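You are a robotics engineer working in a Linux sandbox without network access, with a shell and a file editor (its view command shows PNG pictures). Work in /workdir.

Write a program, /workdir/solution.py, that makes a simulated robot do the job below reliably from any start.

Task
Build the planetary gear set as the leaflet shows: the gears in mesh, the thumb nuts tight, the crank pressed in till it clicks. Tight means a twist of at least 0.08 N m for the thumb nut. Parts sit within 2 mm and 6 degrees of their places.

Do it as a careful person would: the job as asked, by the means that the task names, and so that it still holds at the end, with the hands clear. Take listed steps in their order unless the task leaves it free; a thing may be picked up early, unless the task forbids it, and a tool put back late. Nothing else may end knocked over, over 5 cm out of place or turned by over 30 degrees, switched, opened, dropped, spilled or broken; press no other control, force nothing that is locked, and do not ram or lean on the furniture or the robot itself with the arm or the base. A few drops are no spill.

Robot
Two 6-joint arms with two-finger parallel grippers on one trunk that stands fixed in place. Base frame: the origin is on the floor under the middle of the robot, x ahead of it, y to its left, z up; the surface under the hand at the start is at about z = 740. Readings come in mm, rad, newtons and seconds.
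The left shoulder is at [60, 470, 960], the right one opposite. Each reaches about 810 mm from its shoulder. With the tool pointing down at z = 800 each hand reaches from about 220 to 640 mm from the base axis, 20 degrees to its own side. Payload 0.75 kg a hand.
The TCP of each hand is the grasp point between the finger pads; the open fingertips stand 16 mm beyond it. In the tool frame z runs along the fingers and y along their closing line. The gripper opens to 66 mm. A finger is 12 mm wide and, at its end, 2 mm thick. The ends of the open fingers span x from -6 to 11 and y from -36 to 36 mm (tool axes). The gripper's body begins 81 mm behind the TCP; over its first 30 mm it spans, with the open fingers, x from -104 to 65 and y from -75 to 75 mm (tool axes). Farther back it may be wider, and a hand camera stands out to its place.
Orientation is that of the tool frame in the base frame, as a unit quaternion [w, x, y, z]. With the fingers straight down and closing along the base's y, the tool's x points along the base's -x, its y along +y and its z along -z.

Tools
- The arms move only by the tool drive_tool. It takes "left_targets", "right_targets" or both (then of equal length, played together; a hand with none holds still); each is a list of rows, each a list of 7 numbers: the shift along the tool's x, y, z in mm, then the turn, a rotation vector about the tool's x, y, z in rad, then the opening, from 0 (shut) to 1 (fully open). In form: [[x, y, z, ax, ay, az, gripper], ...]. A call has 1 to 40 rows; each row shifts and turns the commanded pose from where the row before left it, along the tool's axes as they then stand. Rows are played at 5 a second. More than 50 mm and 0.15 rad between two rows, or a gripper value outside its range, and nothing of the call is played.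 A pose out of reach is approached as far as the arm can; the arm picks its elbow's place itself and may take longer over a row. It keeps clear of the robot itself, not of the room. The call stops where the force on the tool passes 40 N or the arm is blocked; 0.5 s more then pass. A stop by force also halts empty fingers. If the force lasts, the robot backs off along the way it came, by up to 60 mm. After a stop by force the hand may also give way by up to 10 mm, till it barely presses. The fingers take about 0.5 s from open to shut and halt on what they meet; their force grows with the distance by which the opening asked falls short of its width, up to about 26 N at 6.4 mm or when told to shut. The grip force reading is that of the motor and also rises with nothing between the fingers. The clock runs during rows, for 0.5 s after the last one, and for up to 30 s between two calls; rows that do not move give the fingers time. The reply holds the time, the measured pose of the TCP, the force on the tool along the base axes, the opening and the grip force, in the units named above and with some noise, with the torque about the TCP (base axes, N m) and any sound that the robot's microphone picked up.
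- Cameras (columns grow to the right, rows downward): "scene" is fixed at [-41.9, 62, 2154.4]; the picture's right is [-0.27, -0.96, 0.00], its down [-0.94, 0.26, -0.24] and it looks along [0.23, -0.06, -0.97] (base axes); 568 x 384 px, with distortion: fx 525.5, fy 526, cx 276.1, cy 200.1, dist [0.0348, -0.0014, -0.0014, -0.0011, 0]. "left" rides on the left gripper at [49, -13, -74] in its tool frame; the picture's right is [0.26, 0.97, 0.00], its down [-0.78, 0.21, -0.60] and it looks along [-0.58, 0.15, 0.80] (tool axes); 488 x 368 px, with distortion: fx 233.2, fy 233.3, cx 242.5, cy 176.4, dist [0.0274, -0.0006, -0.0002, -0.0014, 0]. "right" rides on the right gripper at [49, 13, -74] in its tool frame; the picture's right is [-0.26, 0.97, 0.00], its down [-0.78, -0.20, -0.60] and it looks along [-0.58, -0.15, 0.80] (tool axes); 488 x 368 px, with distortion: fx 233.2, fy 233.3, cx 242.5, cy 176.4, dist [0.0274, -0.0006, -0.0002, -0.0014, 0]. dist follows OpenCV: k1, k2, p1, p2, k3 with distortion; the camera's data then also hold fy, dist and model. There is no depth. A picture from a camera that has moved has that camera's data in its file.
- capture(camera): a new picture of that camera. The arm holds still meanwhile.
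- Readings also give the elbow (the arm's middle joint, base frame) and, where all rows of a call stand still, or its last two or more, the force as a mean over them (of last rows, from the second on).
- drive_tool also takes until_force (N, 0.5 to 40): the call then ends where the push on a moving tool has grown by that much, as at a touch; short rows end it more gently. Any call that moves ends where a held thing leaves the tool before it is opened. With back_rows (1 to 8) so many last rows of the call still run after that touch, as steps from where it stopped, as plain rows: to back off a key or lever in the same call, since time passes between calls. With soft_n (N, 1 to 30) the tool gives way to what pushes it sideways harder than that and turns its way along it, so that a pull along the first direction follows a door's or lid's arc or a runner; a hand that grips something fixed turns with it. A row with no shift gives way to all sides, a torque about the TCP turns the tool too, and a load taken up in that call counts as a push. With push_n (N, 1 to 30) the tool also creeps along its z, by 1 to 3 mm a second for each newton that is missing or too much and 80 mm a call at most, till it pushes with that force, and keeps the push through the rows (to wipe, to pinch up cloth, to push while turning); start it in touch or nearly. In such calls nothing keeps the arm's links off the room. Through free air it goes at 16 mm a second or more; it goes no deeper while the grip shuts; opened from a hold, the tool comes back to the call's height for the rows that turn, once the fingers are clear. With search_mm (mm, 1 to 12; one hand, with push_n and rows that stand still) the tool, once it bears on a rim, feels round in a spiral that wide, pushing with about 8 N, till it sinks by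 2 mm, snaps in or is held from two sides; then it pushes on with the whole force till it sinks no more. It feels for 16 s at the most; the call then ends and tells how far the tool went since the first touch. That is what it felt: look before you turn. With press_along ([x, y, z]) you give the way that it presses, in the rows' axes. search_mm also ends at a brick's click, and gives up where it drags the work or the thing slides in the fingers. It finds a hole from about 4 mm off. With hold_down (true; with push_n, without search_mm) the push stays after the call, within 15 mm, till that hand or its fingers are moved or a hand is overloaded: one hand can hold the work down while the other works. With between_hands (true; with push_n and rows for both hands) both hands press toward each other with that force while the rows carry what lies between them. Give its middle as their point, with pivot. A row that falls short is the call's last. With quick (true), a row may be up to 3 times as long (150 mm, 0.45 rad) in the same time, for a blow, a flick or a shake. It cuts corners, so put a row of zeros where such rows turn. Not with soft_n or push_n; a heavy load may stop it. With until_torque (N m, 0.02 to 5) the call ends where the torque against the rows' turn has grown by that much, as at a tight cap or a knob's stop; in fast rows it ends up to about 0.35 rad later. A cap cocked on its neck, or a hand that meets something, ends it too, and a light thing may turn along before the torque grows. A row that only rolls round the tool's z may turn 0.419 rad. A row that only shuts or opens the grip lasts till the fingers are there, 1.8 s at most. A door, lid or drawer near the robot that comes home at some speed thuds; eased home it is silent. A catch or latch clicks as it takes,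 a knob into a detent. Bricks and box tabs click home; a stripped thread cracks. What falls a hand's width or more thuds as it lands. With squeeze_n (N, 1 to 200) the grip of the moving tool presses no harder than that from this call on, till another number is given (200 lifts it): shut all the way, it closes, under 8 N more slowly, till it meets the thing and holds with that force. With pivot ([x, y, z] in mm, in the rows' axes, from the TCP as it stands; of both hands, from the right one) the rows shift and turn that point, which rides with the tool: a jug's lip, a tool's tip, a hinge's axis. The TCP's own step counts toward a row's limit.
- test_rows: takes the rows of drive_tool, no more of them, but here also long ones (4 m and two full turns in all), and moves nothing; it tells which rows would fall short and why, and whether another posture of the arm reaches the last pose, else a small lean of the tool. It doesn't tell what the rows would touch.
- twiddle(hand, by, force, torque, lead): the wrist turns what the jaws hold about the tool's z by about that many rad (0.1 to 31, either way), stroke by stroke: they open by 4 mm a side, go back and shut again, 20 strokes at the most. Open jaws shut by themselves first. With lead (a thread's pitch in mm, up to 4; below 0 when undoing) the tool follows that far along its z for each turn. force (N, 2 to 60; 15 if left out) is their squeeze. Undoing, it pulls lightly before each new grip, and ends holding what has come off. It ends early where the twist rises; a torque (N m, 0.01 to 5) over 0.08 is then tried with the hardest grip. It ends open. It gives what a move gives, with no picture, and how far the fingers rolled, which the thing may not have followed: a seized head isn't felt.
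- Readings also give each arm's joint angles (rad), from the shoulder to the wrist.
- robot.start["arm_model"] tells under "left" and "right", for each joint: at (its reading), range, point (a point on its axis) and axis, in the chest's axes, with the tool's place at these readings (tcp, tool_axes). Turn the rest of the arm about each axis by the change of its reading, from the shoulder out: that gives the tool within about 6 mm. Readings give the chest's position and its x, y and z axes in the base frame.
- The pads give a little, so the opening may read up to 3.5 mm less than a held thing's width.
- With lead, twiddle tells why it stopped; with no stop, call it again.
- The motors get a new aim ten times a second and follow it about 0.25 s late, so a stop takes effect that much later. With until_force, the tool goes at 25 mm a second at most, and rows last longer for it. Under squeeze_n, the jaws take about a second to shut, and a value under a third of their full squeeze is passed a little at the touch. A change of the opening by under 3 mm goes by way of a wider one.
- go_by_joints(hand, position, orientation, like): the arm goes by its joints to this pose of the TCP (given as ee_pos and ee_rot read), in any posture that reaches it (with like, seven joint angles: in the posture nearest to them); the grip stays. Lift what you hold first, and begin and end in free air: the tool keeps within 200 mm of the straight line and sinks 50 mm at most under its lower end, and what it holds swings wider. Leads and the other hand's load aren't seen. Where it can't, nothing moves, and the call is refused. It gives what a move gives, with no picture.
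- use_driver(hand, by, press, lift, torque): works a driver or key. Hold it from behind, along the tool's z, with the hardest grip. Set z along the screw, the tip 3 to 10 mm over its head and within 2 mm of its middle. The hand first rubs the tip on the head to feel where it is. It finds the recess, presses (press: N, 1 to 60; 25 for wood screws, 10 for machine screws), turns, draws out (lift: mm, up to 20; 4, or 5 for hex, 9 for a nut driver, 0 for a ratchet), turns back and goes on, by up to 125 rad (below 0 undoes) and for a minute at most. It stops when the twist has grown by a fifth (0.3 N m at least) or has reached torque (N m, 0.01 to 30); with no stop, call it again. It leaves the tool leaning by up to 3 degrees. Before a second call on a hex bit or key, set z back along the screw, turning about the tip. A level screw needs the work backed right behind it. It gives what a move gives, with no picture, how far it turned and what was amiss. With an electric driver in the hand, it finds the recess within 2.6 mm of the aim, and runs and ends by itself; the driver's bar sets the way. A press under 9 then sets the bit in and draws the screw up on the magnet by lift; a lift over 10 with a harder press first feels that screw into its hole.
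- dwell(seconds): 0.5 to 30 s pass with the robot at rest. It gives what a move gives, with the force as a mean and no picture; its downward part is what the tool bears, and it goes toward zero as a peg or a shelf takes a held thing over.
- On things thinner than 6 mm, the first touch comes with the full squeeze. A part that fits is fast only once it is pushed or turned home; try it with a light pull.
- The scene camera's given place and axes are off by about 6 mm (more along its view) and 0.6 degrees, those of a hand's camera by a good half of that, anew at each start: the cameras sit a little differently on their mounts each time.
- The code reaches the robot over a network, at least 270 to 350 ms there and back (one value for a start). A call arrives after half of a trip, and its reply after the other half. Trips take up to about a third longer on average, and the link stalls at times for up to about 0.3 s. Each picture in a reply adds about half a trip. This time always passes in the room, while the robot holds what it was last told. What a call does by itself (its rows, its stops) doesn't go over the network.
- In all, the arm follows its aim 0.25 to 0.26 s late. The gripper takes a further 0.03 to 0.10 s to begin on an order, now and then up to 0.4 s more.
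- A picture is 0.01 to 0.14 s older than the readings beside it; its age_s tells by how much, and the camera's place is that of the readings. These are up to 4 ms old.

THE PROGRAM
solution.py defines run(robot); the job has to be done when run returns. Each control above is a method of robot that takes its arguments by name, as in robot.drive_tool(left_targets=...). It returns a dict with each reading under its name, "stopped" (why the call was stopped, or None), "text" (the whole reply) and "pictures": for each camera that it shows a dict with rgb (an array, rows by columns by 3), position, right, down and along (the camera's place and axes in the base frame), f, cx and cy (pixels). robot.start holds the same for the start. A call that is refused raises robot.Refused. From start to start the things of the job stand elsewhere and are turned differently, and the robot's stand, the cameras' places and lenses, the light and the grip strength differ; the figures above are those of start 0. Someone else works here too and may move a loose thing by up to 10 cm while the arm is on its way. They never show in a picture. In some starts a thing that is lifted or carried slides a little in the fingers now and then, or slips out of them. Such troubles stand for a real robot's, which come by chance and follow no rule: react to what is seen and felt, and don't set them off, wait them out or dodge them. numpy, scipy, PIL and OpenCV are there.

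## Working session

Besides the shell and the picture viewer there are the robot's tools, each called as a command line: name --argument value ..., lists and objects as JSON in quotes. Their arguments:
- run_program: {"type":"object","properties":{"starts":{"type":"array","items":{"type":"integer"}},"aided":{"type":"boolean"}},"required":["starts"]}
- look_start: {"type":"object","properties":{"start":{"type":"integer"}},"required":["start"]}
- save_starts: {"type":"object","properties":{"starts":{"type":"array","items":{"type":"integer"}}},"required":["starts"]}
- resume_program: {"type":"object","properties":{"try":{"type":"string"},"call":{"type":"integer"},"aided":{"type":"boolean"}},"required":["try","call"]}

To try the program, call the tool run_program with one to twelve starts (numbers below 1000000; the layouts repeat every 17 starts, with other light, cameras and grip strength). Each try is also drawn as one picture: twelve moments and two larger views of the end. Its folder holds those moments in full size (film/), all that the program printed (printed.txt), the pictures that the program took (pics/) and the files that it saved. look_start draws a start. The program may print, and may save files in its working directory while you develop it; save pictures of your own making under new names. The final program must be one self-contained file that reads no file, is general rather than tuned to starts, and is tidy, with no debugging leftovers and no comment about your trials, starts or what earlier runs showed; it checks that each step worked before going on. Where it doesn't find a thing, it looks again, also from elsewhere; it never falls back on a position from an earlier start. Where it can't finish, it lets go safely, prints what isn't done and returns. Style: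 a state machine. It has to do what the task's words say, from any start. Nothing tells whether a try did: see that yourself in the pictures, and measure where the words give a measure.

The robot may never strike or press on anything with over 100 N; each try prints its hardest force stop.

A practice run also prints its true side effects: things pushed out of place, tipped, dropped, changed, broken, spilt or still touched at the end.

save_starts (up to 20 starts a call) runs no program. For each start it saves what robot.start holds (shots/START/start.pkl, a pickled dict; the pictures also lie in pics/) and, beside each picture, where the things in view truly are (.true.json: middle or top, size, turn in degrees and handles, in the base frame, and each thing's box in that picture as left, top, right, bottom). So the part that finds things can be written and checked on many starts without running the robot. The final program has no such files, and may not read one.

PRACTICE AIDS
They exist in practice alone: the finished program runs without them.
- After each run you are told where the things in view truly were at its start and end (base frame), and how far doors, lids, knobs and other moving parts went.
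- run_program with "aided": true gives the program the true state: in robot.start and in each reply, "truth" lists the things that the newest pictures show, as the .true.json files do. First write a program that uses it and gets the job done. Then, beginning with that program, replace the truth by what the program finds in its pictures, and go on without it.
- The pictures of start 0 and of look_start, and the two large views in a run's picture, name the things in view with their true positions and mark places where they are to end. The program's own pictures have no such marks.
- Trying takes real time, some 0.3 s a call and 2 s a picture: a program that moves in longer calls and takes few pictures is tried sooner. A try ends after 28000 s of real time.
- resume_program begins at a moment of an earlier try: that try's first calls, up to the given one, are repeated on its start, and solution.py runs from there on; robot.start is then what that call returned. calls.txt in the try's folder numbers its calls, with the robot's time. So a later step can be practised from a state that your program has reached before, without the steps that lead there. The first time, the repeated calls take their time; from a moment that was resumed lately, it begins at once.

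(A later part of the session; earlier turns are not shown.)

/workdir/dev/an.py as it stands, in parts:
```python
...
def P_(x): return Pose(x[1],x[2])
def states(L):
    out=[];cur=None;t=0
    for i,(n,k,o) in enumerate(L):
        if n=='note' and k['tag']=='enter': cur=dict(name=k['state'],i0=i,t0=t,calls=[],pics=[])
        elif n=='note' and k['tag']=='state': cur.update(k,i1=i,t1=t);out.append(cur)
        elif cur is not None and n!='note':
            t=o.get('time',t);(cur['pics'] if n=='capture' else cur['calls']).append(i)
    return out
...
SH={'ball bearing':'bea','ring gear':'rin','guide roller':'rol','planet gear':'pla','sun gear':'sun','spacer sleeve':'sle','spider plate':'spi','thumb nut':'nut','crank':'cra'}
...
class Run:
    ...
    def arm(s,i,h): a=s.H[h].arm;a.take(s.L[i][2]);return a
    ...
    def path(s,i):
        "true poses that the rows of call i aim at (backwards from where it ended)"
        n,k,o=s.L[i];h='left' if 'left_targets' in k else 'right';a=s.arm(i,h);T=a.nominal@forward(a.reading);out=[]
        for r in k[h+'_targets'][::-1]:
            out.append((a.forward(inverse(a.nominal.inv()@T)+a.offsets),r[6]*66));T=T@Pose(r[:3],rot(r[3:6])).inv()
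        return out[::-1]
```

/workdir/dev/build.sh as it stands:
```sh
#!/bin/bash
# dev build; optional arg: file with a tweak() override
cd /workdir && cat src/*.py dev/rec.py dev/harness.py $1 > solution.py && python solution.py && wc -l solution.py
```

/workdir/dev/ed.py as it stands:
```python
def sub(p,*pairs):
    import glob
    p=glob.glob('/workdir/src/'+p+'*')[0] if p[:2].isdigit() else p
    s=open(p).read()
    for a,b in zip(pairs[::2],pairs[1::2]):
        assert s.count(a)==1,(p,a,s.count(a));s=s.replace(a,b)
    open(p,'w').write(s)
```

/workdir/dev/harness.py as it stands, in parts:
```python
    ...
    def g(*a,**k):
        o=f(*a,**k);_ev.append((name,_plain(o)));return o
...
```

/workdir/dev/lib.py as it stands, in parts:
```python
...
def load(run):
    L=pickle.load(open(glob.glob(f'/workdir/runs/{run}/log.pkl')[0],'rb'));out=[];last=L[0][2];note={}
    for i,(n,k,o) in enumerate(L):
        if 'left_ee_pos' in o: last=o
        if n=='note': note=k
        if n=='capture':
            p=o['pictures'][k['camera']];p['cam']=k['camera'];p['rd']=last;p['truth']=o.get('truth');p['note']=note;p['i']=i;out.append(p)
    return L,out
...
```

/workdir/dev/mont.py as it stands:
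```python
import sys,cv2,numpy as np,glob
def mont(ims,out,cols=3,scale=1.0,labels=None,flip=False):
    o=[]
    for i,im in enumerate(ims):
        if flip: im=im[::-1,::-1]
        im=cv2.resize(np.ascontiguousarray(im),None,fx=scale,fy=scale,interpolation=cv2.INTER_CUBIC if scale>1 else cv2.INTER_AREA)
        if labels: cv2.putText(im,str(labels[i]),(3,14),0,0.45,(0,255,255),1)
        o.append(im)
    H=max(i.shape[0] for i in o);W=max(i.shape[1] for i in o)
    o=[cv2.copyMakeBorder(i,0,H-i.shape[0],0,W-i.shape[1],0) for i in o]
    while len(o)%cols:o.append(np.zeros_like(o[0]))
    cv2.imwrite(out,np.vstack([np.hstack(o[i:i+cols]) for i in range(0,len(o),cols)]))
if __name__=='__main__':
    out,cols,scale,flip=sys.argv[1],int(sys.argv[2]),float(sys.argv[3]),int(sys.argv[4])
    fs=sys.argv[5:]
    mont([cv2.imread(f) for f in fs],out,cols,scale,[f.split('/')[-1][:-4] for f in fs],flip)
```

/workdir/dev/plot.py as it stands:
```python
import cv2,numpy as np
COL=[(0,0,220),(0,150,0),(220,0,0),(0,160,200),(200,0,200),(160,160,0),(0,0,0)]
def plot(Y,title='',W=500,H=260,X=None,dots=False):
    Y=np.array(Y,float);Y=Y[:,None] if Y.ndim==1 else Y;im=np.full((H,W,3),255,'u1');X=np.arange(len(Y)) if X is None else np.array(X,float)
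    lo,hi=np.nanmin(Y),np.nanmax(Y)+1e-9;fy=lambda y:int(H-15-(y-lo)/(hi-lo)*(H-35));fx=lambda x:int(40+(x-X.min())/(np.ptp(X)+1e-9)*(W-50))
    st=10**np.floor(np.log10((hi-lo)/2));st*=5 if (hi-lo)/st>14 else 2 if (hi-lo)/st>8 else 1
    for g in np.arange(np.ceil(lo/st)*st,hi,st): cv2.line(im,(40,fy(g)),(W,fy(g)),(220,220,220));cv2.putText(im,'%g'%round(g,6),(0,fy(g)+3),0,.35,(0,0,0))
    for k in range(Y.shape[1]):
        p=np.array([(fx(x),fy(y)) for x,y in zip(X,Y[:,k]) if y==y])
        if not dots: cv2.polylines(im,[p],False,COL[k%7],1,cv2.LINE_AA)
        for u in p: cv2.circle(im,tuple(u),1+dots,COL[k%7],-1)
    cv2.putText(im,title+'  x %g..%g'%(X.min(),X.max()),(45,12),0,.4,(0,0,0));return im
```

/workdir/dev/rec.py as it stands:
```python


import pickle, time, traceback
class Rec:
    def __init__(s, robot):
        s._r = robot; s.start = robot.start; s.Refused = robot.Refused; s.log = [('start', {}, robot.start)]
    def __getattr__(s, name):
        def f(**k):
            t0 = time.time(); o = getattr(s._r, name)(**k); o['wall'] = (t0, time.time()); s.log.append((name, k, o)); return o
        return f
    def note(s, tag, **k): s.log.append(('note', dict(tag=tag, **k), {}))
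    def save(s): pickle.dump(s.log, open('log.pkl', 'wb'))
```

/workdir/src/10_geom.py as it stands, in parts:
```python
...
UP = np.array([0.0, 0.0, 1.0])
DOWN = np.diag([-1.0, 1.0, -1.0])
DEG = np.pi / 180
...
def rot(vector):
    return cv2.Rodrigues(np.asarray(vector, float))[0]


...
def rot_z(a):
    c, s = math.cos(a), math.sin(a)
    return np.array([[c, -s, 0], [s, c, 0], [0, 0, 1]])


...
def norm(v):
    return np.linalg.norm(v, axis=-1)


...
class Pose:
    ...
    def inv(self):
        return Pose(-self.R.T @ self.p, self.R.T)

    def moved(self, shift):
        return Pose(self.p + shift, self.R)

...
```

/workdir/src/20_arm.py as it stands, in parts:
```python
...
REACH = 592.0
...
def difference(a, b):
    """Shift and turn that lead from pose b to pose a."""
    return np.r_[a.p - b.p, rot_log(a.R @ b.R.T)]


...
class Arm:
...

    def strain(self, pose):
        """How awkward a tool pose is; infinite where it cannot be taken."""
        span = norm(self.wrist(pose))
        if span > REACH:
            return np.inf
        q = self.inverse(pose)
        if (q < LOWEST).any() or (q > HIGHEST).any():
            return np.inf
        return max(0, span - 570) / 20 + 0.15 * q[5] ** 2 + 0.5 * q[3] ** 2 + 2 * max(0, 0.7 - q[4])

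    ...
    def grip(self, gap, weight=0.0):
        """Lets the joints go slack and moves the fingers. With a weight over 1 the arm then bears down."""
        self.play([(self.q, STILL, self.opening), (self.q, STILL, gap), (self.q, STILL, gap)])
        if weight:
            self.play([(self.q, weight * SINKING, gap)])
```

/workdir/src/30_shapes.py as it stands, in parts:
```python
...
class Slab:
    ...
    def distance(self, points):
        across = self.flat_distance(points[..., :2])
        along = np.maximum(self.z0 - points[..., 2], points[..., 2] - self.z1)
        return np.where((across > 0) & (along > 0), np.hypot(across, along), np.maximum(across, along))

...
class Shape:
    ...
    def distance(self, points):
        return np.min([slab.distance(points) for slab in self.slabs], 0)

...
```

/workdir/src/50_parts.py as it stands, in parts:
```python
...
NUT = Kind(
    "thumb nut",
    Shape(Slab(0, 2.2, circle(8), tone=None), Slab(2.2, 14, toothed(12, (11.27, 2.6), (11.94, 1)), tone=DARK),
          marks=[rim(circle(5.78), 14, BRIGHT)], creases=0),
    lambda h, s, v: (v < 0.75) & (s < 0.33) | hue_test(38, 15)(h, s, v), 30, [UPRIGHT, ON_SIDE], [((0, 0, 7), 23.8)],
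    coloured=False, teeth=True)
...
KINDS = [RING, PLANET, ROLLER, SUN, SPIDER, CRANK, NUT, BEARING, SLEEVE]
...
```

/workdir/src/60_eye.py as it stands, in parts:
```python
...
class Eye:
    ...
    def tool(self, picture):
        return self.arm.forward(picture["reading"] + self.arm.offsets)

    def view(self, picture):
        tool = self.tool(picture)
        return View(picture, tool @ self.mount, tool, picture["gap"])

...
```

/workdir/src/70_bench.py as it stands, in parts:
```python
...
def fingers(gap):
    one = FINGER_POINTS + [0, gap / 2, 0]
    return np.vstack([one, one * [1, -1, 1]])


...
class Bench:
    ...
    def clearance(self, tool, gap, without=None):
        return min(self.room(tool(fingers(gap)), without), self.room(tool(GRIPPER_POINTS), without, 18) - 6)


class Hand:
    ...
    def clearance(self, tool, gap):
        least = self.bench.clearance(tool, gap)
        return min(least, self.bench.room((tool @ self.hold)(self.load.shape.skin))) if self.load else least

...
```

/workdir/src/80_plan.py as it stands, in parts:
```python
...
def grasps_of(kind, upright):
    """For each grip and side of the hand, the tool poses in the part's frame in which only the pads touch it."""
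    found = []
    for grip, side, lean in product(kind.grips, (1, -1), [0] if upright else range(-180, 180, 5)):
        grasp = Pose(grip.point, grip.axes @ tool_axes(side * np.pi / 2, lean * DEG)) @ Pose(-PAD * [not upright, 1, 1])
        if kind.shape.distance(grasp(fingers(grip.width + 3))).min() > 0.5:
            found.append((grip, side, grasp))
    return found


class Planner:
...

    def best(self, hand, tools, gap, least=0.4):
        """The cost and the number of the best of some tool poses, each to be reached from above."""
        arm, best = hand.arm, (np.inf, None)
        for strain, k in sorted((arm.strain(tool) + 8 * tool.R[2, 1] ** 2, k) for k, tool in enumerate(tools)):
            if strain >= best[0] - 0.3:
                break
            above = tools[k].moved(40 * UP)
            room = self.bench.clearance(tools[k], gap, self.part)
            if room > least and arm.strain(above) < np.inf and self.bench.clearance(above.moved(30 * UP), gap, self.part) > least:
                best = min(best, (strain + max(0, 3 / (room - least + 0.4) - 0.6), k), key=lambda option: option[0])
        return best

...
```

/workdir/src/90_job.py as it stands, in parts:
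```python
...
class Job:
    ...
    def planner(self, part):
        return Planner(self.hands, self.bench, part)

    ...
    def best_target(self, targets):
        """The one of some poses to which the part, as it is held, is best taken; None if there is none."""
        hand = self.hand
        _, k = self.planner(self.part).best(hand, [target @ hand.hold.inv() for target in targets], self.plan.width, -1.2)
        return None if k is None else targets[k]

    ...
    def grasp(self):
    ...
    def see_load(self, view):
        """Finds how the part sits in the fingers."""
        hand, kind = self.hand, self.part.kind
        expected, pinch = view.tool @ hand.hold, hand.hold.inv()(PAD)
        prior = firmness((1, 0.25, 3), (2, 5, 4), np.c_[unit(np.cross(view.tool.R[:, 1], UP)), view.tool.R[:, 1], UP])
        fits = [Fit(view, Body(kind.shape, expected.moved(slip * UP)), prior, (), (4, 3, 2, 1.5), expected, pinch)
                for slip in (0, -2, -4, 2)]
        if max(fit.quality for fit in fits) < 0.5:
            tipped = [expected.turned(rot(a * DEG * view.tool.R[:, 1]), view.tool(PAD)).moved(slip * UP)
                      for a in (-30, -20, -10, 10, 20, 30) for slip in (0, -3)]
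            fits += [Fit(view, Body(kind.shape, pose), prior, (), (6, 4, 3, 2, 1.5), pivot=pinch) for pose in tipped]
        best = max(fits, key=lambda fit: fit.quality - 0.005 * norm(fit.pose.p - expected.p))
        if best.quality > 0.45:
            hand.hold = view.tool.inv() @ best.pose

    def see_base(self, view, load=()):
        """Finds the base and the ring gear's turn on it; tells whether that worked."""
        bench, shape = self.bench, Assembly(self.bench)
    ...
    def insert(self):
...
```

```bash
cd /workdir && ls runs | grep -E '^01[78]' | tr '\n' ' '; cat > /tmp/a.py <<'E'
import sys; sys.path.insert(0,'dev')
from an import *
from collections import defaultdict
D=defaultdict(list)
for run in sorted(os.listdir('runs')):
    if run[:3] not in('017','018') or not os.path.exists(f'runs/{run}/log.pkl'): continue
    L,P=load(run);S=states(L)
    for n,s in enumerate(S):
        if s['name']=='sight' and S[n-2]['name']=='grasp':
            a,b=P_(S[n-1]['hold']),P_(s['hold']);d=difference(b,a)
            D[SH[s['job']['part'][1]]].append(np.r_[d[:3],d[3:]/DEG])
for k,v in D.items():
    v=np.array(v);print(k,len(v),'mean',v.mean(0),'sd',v.std(0),'max',np.abs(v).max(0))
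print(np.array(D['nut'])[:,[0,2,3,4]].T.round(1))
E
python /tmp/a.py
```

```text
017_start18 017_start21 017_start25 017_start28 017_start29 017_start30 017_start31 017_start32 017_start33 017_start34 017_start37 017_start40 018_start38 018_start41 018_start43 018_start44 018_start47 018_start48 018_start50 018_start57 bea 64 mean [ 0.13 -0.04 -0.37  0.28 -0.54 -0.04] sd [0.41 0.1  0.6  0.71 0.67 0.18] max [1.13 0.32 1.97 2.33 2.19 0.59]
rin 20 mean [-0.36 -0.19  0.62  0.72  0.83  0.05] sd [0.58 0.18 1.42 0.83 1.49 0.65] max [1.28 0.49 3.7  2.48 5.38 1.9 ]
rol 49 mean [-0.23  0.07  0.39 -0.24 -0.16  0.16] sd [0.64 0.29 0.62 1.11 1.35 0.78] max [1.89 0.81 1.94 3.07 5.23 2.78]
pla 48 mean [0.19 0.05 0.33 0.12 0.02 0.33] sd [0.54 0.14 0.86 0.59 0.48 1.46] max [1.41 0.42 3.76 1.88 1.98 5.24]
sun 15 mean [-0.37 -0.2  -0.09  0.2  -0.17  0.66] sd [0.43 0.61 0.64 0.76 0.42 2.1 ] max [1.04 1.08 1.24 1.28 0.86 7.87]
sle 45 mean [-0.17 -0.05  0.13  0.14 -0.01 -0.04] sd [0.58 0.35 0.66 0.87 0.76 1.27] max [1.82 1.08 2.32 1.97 3.08 3.09]
spi 15 mean [ 0.1   0.06 -0.46 -0.04  0.45 -0.08] sd [0.44 0.04 0.48 0.18 0.22 2.41] max [0.96 0.13 1.34 0.39 0.86 7.27]
nut 46 mean [-0.25  0.04  0.2  -0.19  0.5  -0.11] sd [0.43 0.14 0.59 0.63 1.24 0.68] max [1.27 0.38 1.86 1.9  4.56 1.64]
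cra 13 mean [ 0.05  0.07 -1.14  0.28  0.4  -0.08] sd [1.07 0.43 0.8  0.51 1.41 0.6 ] max [1.8  0.84 2.35 1.71 2.08 1.32]
[[-0.4 -0.4 -0.4 -0.2 -0.7 -1.1 -0.8 -0.3 -0.7  0.  -0.5 -0.1  0.6 -0.4 -1.3 -0.3  0.   0.4  0.4 -0.   0.4 -0.2 -0.1 -0.5 -0.1  0.1  0.4 -0.7  0.1  0.3 -0.4 -0.7 -0.3 -0.4 -0.8 -0.4 -0.2  0.1 -0.1
   0.6 -1.1 -0.2 -0.4 -0.6  0.2 -0.2]
 [ 0.   0.5  0.1 -0.7 -0.4  0.4 -0.5 -0.2  0.3  0.9  1.2  0.9  1.9  0.2  0.4  0.6 -0.3  0.3  0.8  0.1  0.3 -0.1 -0.4 -0.6  0.5  0.4 -0.  -0.1  0.1  0.3  0.2  0.3  0.6  0.1 -0.5 -0.1 -0.   0.8  1.2
   1.6 -0.7 -0.5 -0.7 -0.6  0.4  0.2]
 [ 0.2 -0.4 -0.5 -0.8  0.5 -0.3 -0.1  0.9 -0.4  0.1 -0.8 -0.  -0.2  0.  -0.2 -1.4 -1.9 -0.1 -0.4  0.3 -0.1  0.6 -0.6  0.4 -0.7  0.2 -1.6  0.1 -1.6 -0.4  1.   0.1 -0.4 -1.   0.5  0.5 -0.  -0.2 -0.3
   0.5  0.9 -0.5 -0.4  0.   0.2 -0.5]
 [ 0.4 -0.4 -0.7  3.8 -0.4  1.   2.   0.3  1.5 -0.6 -0.3  0.7  0.7 -0.6 -0.3  3.   4.6  0.6  0.6  0.9  0.3 -0.5 -1.1 -0.3 -0.6  0.8 -0.5 -0.2  2.1  2.7  2.5  0.2  0.5  0.4  0.   0.  -0.3  0.6  1.1
   0.4 -1.3  0.1 -0.8 -0.2  0.7 -0.2]]
```

```bash
cd /workdir && cat dev/ed.py && rm -rf /tmp/src_bak3 && cp -r src /tmp/src_bak3 && cat > /tmp/e.py <<'E'
import sys; sys.path.insert(0,'dev')
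from ed import sub
sub('20','''    def strain(self, pose):''','''    def strain(self, pose, reach=REACH):''','''        if span > REACH:
            return np.inf''','''        if span > reach:
            return np.inf''')
sub('80','''    def best(self, hand, tools, gap, least=0.4):''','''    def best(self, hand, tools, gap, least=0.4, reach=REACH):''',
'''sorted((arm.strain(tool) + 8''','''sorted((arm.strain(tool, reach) + 8''',
'''            if room > least and arm.strain(above) < np.inf and self.bench.clearance(above.moved(30 * UP), gap, self.part) > least:
''','''            if room > least and arm.strain(above, reach) < np.inf and self.bench.clearance(above.moved(30 * UP), gap, self.part) > least:
''',
'''            found.append((grip, side, grasp))
''','''            room = kind.shape.distance(grasp(fingers(grip.width + 5))).min()
            found.append((grip._replace(cost=grip.cost + 2 * max(0, 1.8 - room)), side, grasp))
''')
sub('90','''        _, k = self.planner(self.part).best(hand, [target @ hand.hold.inv() for target in targets], self.plan.width, -1.2)
''','''        tools = [target @ hand.hold.inv() for target in targets]
        _, k = self.planner(self.part).best(hand, tools, self.plan.width, -1.2, REACH + 6)
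''','''        if best.quality > 0.45:
            hand.hold = view.tool.inv() @ best.pose
''','''        if best.quality > 0.45:
            hand.hold = view.tool.inv() @ best.pose
        if kind is NUT and hand.hold.R[2, 2] < -math.cos(6 * DEG):
            hand.hold.R = DOWN
''')
E
python /tmp/e.py && cat dev/sim.py && python - <<'E'
import sys; sys.path.insert(0,'dev')
from lib import *
for k in KINDS:
    G=grasps_of(k,False);print(k.name,len(G),sum(g.cost-min(x.cost for x in k.grips if x.point==g.point and np.allclose(x.axes,g.axes))>0.01 for g,s,p in G),
      sorted({(g.point[2],round(g.cost,1)) for g,s,p in G}))
E
```

```text
def sub(p,*pairs):
    import glob
    p=glob.glob('/workdir/src/'+p+'*')[0] if p[:2].isdigit() else p
    s=open(p).read()
    for a,b in zip(pairs[::2],pairs[1::2]):
        assert s.count(a)==1,(p,a,s.count(a));s=s.replace(a,b)
    open(p,'w').write(s)
"Dry run of the job with a kinematic robot, stored survey pictures and perfect later perception. args: layouts"
import sys; sys.path.insert(0,'dev')
import lib
from an import *
class Sim:
    class Refused(Exception): pass
    def __init__(s,start): s.start=start;s.t=0;s.pics=0
    def reply(s,h,T,rolling=False):
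        q=inverse(Pose(T.p-SHOULDER[h],T.R));a=s.arms[h];q=q-a.lead(q+a.offsets,a.way);T=Pose(SHOULDER[h])@forward(q);j=q*SIGNS[h]
        tq=-.35*T.R[:,2]*(s.state=='screw' and s.job.nut_height<60 and a.opening==0 and rolling)
        return {h+'_joint angles':[j[0],j[1],0,*j[2:]],h+'_ee_pos':T.p,h+'_ee_rot':to_quaternion(T.R),h+'_finger_gap':s.gap(h),'stopped':None,'text':'snap'*(s.state=='press'),'time':s.t,h+'_ft_force':[0,0,0],h+'_ft_torque':tq}
    def gap(s,h):
        a=s.arms[h];j=s.job
        return max(a.opening,7 if s.state=='slide_base' else j.plan.width-1 if j.plan and (j.hand.load or s.state in('grasp','screw')) else 0)
    def drive_tool(s,**k):
        h='left' if 'left_targets' in k else 'right';rows=np.array(k[h+'_targets']);s.t+=.8+.2*len(rows)
        assert norm(rows[:,:3]).max()<=50 and (norm(rows[:,3:6])<=np.where(norm(rows[:,[0,1,3,4]])==0,.419,.15)).all()
        return s.reply(h,s.arms[h].aim,rows[-1,5]>.002)
    def go_by_joints(s,hand,position,orientation): s.t+=1.5;return s.reply(hand,Pose(position,from_quaternion(orientation)))
def source(s):
    c=[d[5:] for d in sorted(glob.glob('runs/0*')) if int(d.split('start')[1])%17==s and int(d[5:8])>=9 and int(d[5:8]) not in RESUMED and os.path.exists(d+'/log.pkl')];return c[-1] if c else None
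RESUMED=(12,13,14,15,16)
def prepare(run):
    f=f'/tmp/stock{run}.pkl';L,H,b,V=restore(run);r=Sim(L[0][2]);j=Job(r);r.arms={h.side:h.arm for h in j.hands};r.job=j
    E={h.side:h.eye for h in j.hands};V=[E[v.picture['cam']].view(dict(v.picture,eye=E[v.picture['cam']])) for v in V[:32]];b=j.bench
    if not os.path.exists(f):
        n=12 if run<'010' else len(states(L)[0]['pics'])
        j.views=V[:n];rest=V[n:];b.base=find_base(j.views);look=Hand.look;Hand.look=lambda s,*a:renewed([rest.pop(0)])[0];j.calibrate();j.take_stock();Hand.look=look
        pickle.dump((b.base.pose,b.tray and b.tray.pose,b.leaflet,[(p.kind.name,p.pose) for p in b.loose],j.tabletop,j.calibration.errors),open(f,'wb'))
    base,tray,b.leaflet,loose,j.tabletop,err=pickle.load(open(f,'rb'));b.tray=tray and Body(TRAY,tray);b.base=Body(BASE,base);b.loose=[Part(K[n],p) for n,p in loose];setcal(j.hands,err)
    return j,r,renewed(V)
def fake(j,r,V):
    def look(e): r.pics+=1;return e.view(dict(V[0].picture,eye=e,reading=e.arm.reading,gap=e.arm.gap))
    Eye.look=look;lib.locate=lambda view,bench,kind,poses,span,without=None:(1,Part(kind,without.pose));Job.see_load=Job.see_base=lambda *a:True;Calibration.add_base=lambda *a:True
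    Job.match_on_site=lambda s,*a:(1,s.part.pose);lib.find_parts=lambda *a,**k:0;lib.find_tray=lambda *a:None
def play(j,r,st,until=0):
    out=[];t0=time.time();b0=j.bench.base.pose.p.copy();cpu=Counter()
    try:
      while st and (len(j.todo)>until or not until):
        n=r.state=st.__name__;t1=time.time();st=j.enter(st);cpu[n]+=time.time()-t1
        if n=='grasp': out.append('%s:%s%d'%(SH[j.part.kind.name][:2],j.hand.side[0],lean_of(j.hand.arm.pose)/DEG+.5)+('' if j.plan.cost<4 else '(%.0f)'%j.plan.cost)+('>' if j.resting_places else ''))
        elif n=='slide_base': out.append('slide%s'%(j.bench.base.pose.p-b0)[:2].round())
        elif n=='screw':
            c=min(j.bench.room((j.tool_on_nut()@Pose(R=rot_z(a)))(GRIPPER_POINTS),None,40) for a in TURNS)
            if c<30: out.append('sweep%.0f'%c)
        elif n in('set_aside','give_up','search_table','examine'): out.append(n.upper())
    except Exception: import traceback;print(traceback.format_exc()[-600:])
    return ' '.join(map(str,[n,len(j.bench.fitted),'t',round(r.t),'cpu',round(time.time()-t0),[(k,round(v)) for k,v in cpu.most_common(2)],*out]))
def cont(run,n):
    R=Run(run);j=R.job(n);r=Sim(R.L[0][2]);j.robot=r;r.arms={h.side:h.arm for h in j.hands};r.job=j;j.hand=j.hands[0]
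    for h in j.hands: h.arm.robot=r;h.arm.take(R.L[[i for s in R.S[:n+1] for i in s['calls']][-1]][2]);h.arm.guess_aim()
    return j,r,list(R.V.values())[:1]
if __name__=='__main__':
  J=[(s,*prepare(s if '_' in s else source(int(s)))) for s in sys.argv[1:] if '_' in s or source(int(s))]
  for s,j,r,V in J: fake(j,r,V);print(s,{SH[k.name]:j.bench.missing(k) for k in KINDS if j.bench.missing(k)} or '',play(j,r,j.make_room),flush=True)
ring gear 62 4 [(6, 0), (6, np.float64(0.7)), (6, np.float64(1.2))]
planet gear 108 26 [(17.5, 0), (17.5, np.float64(0.1)), (17.5, np.float64(0.5)), (17.5, np.float64(1.3)), (17.5, np.float64(2.2)), (19, 1.2), (19, np.float64(1.3)), (19, np.float64(2.3)), (19, np.float64(2.4)), (19, np.float64(3.1)), (19, np.float64(3.6))]
guide roller 144 0 [(16.3, 0)]
sun gear 242 12 [(38, 0), (38, np.float64(0.4)), (38, np.float64(1.2)), (38, np.float64(1.3)), (42, 1.2), (42, np.float64(2.2)), (42, np.float64(2.4))]
spider plate 70 6 [(6, 0), (6, np.float64(0.3)), (6, np.float64(0.7)), (6, np.float64(1.7))]
crank 753 46 [(22, 1.2), (22, np.float64(1.5)), (22, np.float64(2.1)), (22, 2.2), (22, np.float64(2.5)), (22, np.float64(2.6)), (22, np.float64(2.8)), (22, np.float64(2.9)), (22, np.float64(3.1)), (22, np.float64(3.3)), (22, np.float64(3.9)), (22, np.float64(4.1)), (22, np.float64(4.4)), (37, 0.5), (37, np.float64(1.3)), (37, np.float64(1.6)), (37, np.float64(2.4)), (37, np.float64(3.0)), (53, 0), (53, np.float64(0.7)), (53, 1), (53, np.float64(1.3)), (53, np.float64(1.6)), (53, np.float64(2.0)), (53, np.float64(2.6)), (53, np.float64(2.7)), (53, np.float64(3.3))]
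thumb nut 144 0 [(7, 0)]
ball bearing 288 0 [(4, 0), (5.6, 1.2)]
spacer sleeve 144 0 [(21.5, 0)]
```

```bash
cd /workdir && cat > /tmp/e.py <<'E'
import sys; sys.path.insert(0,'dev')
from ed import sub
sub('90','''        if kind is NUT and hand.hold.R[2, 2] < -math.cos(6 * DEG):
            hand.hold.R = DOWN
''','''        tilt = np.cross(UP, hand.hold.R[:, 2])
        if kind is NUT and norm(tilt) < 6 * DEG:
            hand.hold.R = rot(tilt) @ hand.hold.R
''')
E
python /tmp/e.py; python - <<'E'
import sys; sys.path.insert(0,'/workdir/dev')
from lib import *
R=rot([.03,-.05,0])@DOWN@rot_z(1);t=np.cross(UP,R[:,2]);print((rot(t)@R)[:,2]*100)
E
export OMP_NUM_THREADS=1; (timeout 560 python dev/sim.py 0 1 2 3 4 5 6 7 8 > /tmp/s1.txt 2>&1 &) ; timeout 560 python dev/sim.py 9 10 11 12 13 14 15 16 > /tmp/s2.txt 2>&1; sleep 10; cat /tmp/s1.txt /tmp/s2.txt
```

```text
[   0.    0. -100.]
0  finish 20 t 952 cpu 28 [('choose', 10), ('carry', 9)] slide[-74.  -5.] be:l0 be:l0 be:l0 be:l10 ri:r15 ro:l0 ro:l10 ro:l15 pl:r20 pl:r5 pl:r15 su:l5 sl:l0 sl:r5 sl:l10 sp:r15 nu:l0 nu:l0 nu:l15> nu:l0 cr:l11> cr:l35(5)
1  finish 20 t 960 cpu 27 [('choose', 10), ('carry', 8)] slide[-87. -68.] be:l15 be:l5 be:l15 be:l20(5) ri:r10 ro:l5 ro:l5 ro:l25 pl:r0 pl:r0 pl:l45(6) su:l15 sl:l15 sl:l5 sl:l25 sp:r5 nu:r0 nu:l0 nu:l20> nu:r0 cr:l7> cr:l35(5)
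2  finish 20 t 1025 cpu 24 [('carry', 8), ('choose', 7)] ro:r0> nu:l0> nu:r0> slide[-135.  -47.] be:l0 be:l0 be:l0 be:l10 ri:r25 ro:l0 ro:l5 ro:l20 pl:l0 pl:r20 pl:r5 su:l15 sl:l0 sl:l25 sl:l35(5) sp:r15 nu:l0 nu:l25> nu:l0 nu:l25> nu:l0 cr:l11> cr:l35(4)
3  finish 20 t 939 cpu 28 [('carry', 10), ('choose', 10)] be:l0 be:l0 be:l0 be:l10 ri:r5 ro:l0 ro:l10 ro:l15 pl:r10 pl:r15 pl:r0 su:l5 sl:l5 sl:l5 sl:r15 sp:r10 nu:l0 nu:r15> nu:l0 nu:l25> nu:l0 cr:l15> cr:l35(4)
4  finish 20 t 964 cpu 28 [('choose', 10), ('carry', 8)] ro:r0> sl:l5> slide[-78. -43.] be:l5 be:l15 be:l15 be:l20(5) ri:r10 ro:r0 ro:r20 ro:l15 pl:r0 pl:r0 pl:l40(5) su:l35 sl:l5 sl:l20 sl:l20 sp:r0 nu:r0 nu:r0 nu:r0 cr:l15> cr:l35(5)
5  finish 20 t 920 cpu 22 [('carry', 8), ('choose', 7)] slide[-47. -48.] be:l0 be:l0 be:l0 be:l10 ri:r15 ro:l0 ro:l10 ro:l20 pl:l0 pl:r15 pl:r5 su:l25 sl:l0 sl:l5 sl:l5 sp:r15 nu:l0 nu:l0 nu:l20> nu:l0 cr:l30
6  finish 20 t 988 cpu 24 [('choose', 9), ('carry', 8)] slide[-21. -45.] be:l15 be:l5 be:l15 be:l20(5) ri:r10 ro:l10 ro:r0 ro:r35 pl:r0 pl:l5 pl:r0 su:l15 sl:r5 sl:l5 sl:l20 sp:r0 nu:r0 nu:r15> nu:r0 nu:l15> nu:r0 cr:l35(4)
7  finish 20 t 968 cpu 29 [('carry', 8), ('choose', 8)] slide[-48. -44.] be:l0 be:l0 be:l5 be:l10 ri:r15 ro:l0 ro:l5 ro:l20 pl:l15 pl:r5 pl:r15 su:l5 sl:l0 sl:l0 sl:l5 sp:r15 nu:l0 nu:l10> nu:l0 nu:l15> nu:l0 cr:l8> cr:l45(4)
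8  finish 20 t 960 cpu 26 [('choose', 8), ('carry', 8)] slide[-42.  16.] be:l0 be:l0 be:l0 be:l10 ri:r5 ro:l5 ro:l5 ro:r10 pl:l20 pl:r15 pl:r0 su:l5 sl:l0 sl:l0 sl:r5 sp:r15 nu:l0 nu:l25> nu:l0 nu:r0 cr:l33(5)> cr:l40(5)
9  finish 20 t 1002 cpu 29 [('choose', 11), ('carry', 8)] slide[-43.  37.] be:l15 be:l5 be:l15 be:l20(5) ri:r10 ro:r10 ro:r0 ro:l25 pl:r0 pl:r0 pl:r5 su:l15 sl:r10 sl:l5 sl:l35(5) sp:r15 nu:l20> nu:r0 nu:l0 nu:l20> nu:r0 cr:l29> cr:r35(5)
10  finish 20 t 988 cpu 29 [('carry', 9), ('choose', 8)] sl:l0> slide[-94.  22.] be:l0 be:l0 be:l5 be:l10 ri:r10 ro:l0 ro:l5 ro:l10 pl:l15 pl:r10 pl:r20 su:l5 sl:l0 sl:l10 sl:l10 sp:r15 nu:r20> nu:l0 nu:l20> nu:l0 nu:l5> nu:l0 cr:l25(6)> cr:l35(4)
11  finish 20 t 959 cpu 26 [('carry', 9), ('choose', 8)] slide[-50.   4.] be:l0 be:l0 be:l0 be:l10 ri:r15 ro:l0 ro:r5 ro:l10 pl:r15 pl:r5 pl:r20 su:l5 sl:l0 sl:l5 sl:l25 sp:r15 nu:l0 nu:r0 nu:r15> nu:l0 cr:l6> cr:l35(5)
12  finish 20 t 967 cpu 24 [('carry', 9), ('choose', 9)] slide[-28.   2.] cr:l8> be:l5 be:l10 be:l15 be:l10 ri:r10 ro:l5 ro:l25 ro:l15 pl:r0 pl:r0 pl:r15 su:l10 sl:r0 sl:l10 sl:l15 sp:r0 nu:r0 nu:r5> nu:r0 nu:r5> nu:r0 cr:l35(4)
13  finish 20 t 1021 cpu 27 [('choose', 10), ('carry', 8)] sl:r0> slide[-124.  -15.] be:l10 be:l10 be:l15 be:l15(5) ri:r5 ro:l5 ro:l25 ro:l30(4) pl:r5 pl:r0 pl:r5 su:r5 sl:r5 sl:l15 sl:l25 sp:r0 nu:l20> nu:r0 nu:l20> nu:r0 nu:l15> nu:r0 cr:l40(4)
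14  finish 20 t 930 cpu 27 [('choose', 11), ('carry', 9)] be:l20 be:l5 be:l20 be:l20(5) ri:r10 ro:l10 ro:l15 ro:r25 pl:r0 pl:r10 pl:r10 su:r15 sl:l20 sl:l10 sl:l30 sp:r0 nu:r0 nu:r0 nu:l25> nu:r0 cr:l24> cr:r45(5)
15  finish 20 t 945 cpu 28 [('choose', 10), ('carry', 9)] slide[-36. -57.] be:l10 be:l5 be:l15 be:l10 ri:r5 ro:l5 ro:l15 ro:l25 pl:r5 pl:r5 pl:r10 su:l10 sl:l10 sl:l5 sl:l15 sp:r0 nu:r0 nu:r0 nu:r5> nu:r0 cr:l26> cr:r35(4)
16  finish 20 t 1079 cpu 59 [('plan_relay', 35), ('carry', 8)] cr:l5> ro:r5> pl:l5> nu:l0> slide[-212.   -4.] be:l0 be:l0 be:l0 be:l10 ri:r15 ro:l5 ro:r5 ro:l10 pl:l5 pl:r15 pl:r5 su:l0 sl:l0 sl:l0 sl:l25 sp:r15 nu:l0 nu:r25> nu:l0 nu:l20> nu:l0 cr:l54(8)> cr:l35(4)
```

```bash
cd /workdir; ls runs/018_start50 | head; ls runs/*.png | tail -3; bash dev/build.sh
```

```text
calls.txt
film
film.png
log.pkl
pics
printed.txt
solution.py
2084 solution.pyls: cannot access 'runs/*.png': No such file or directory
```

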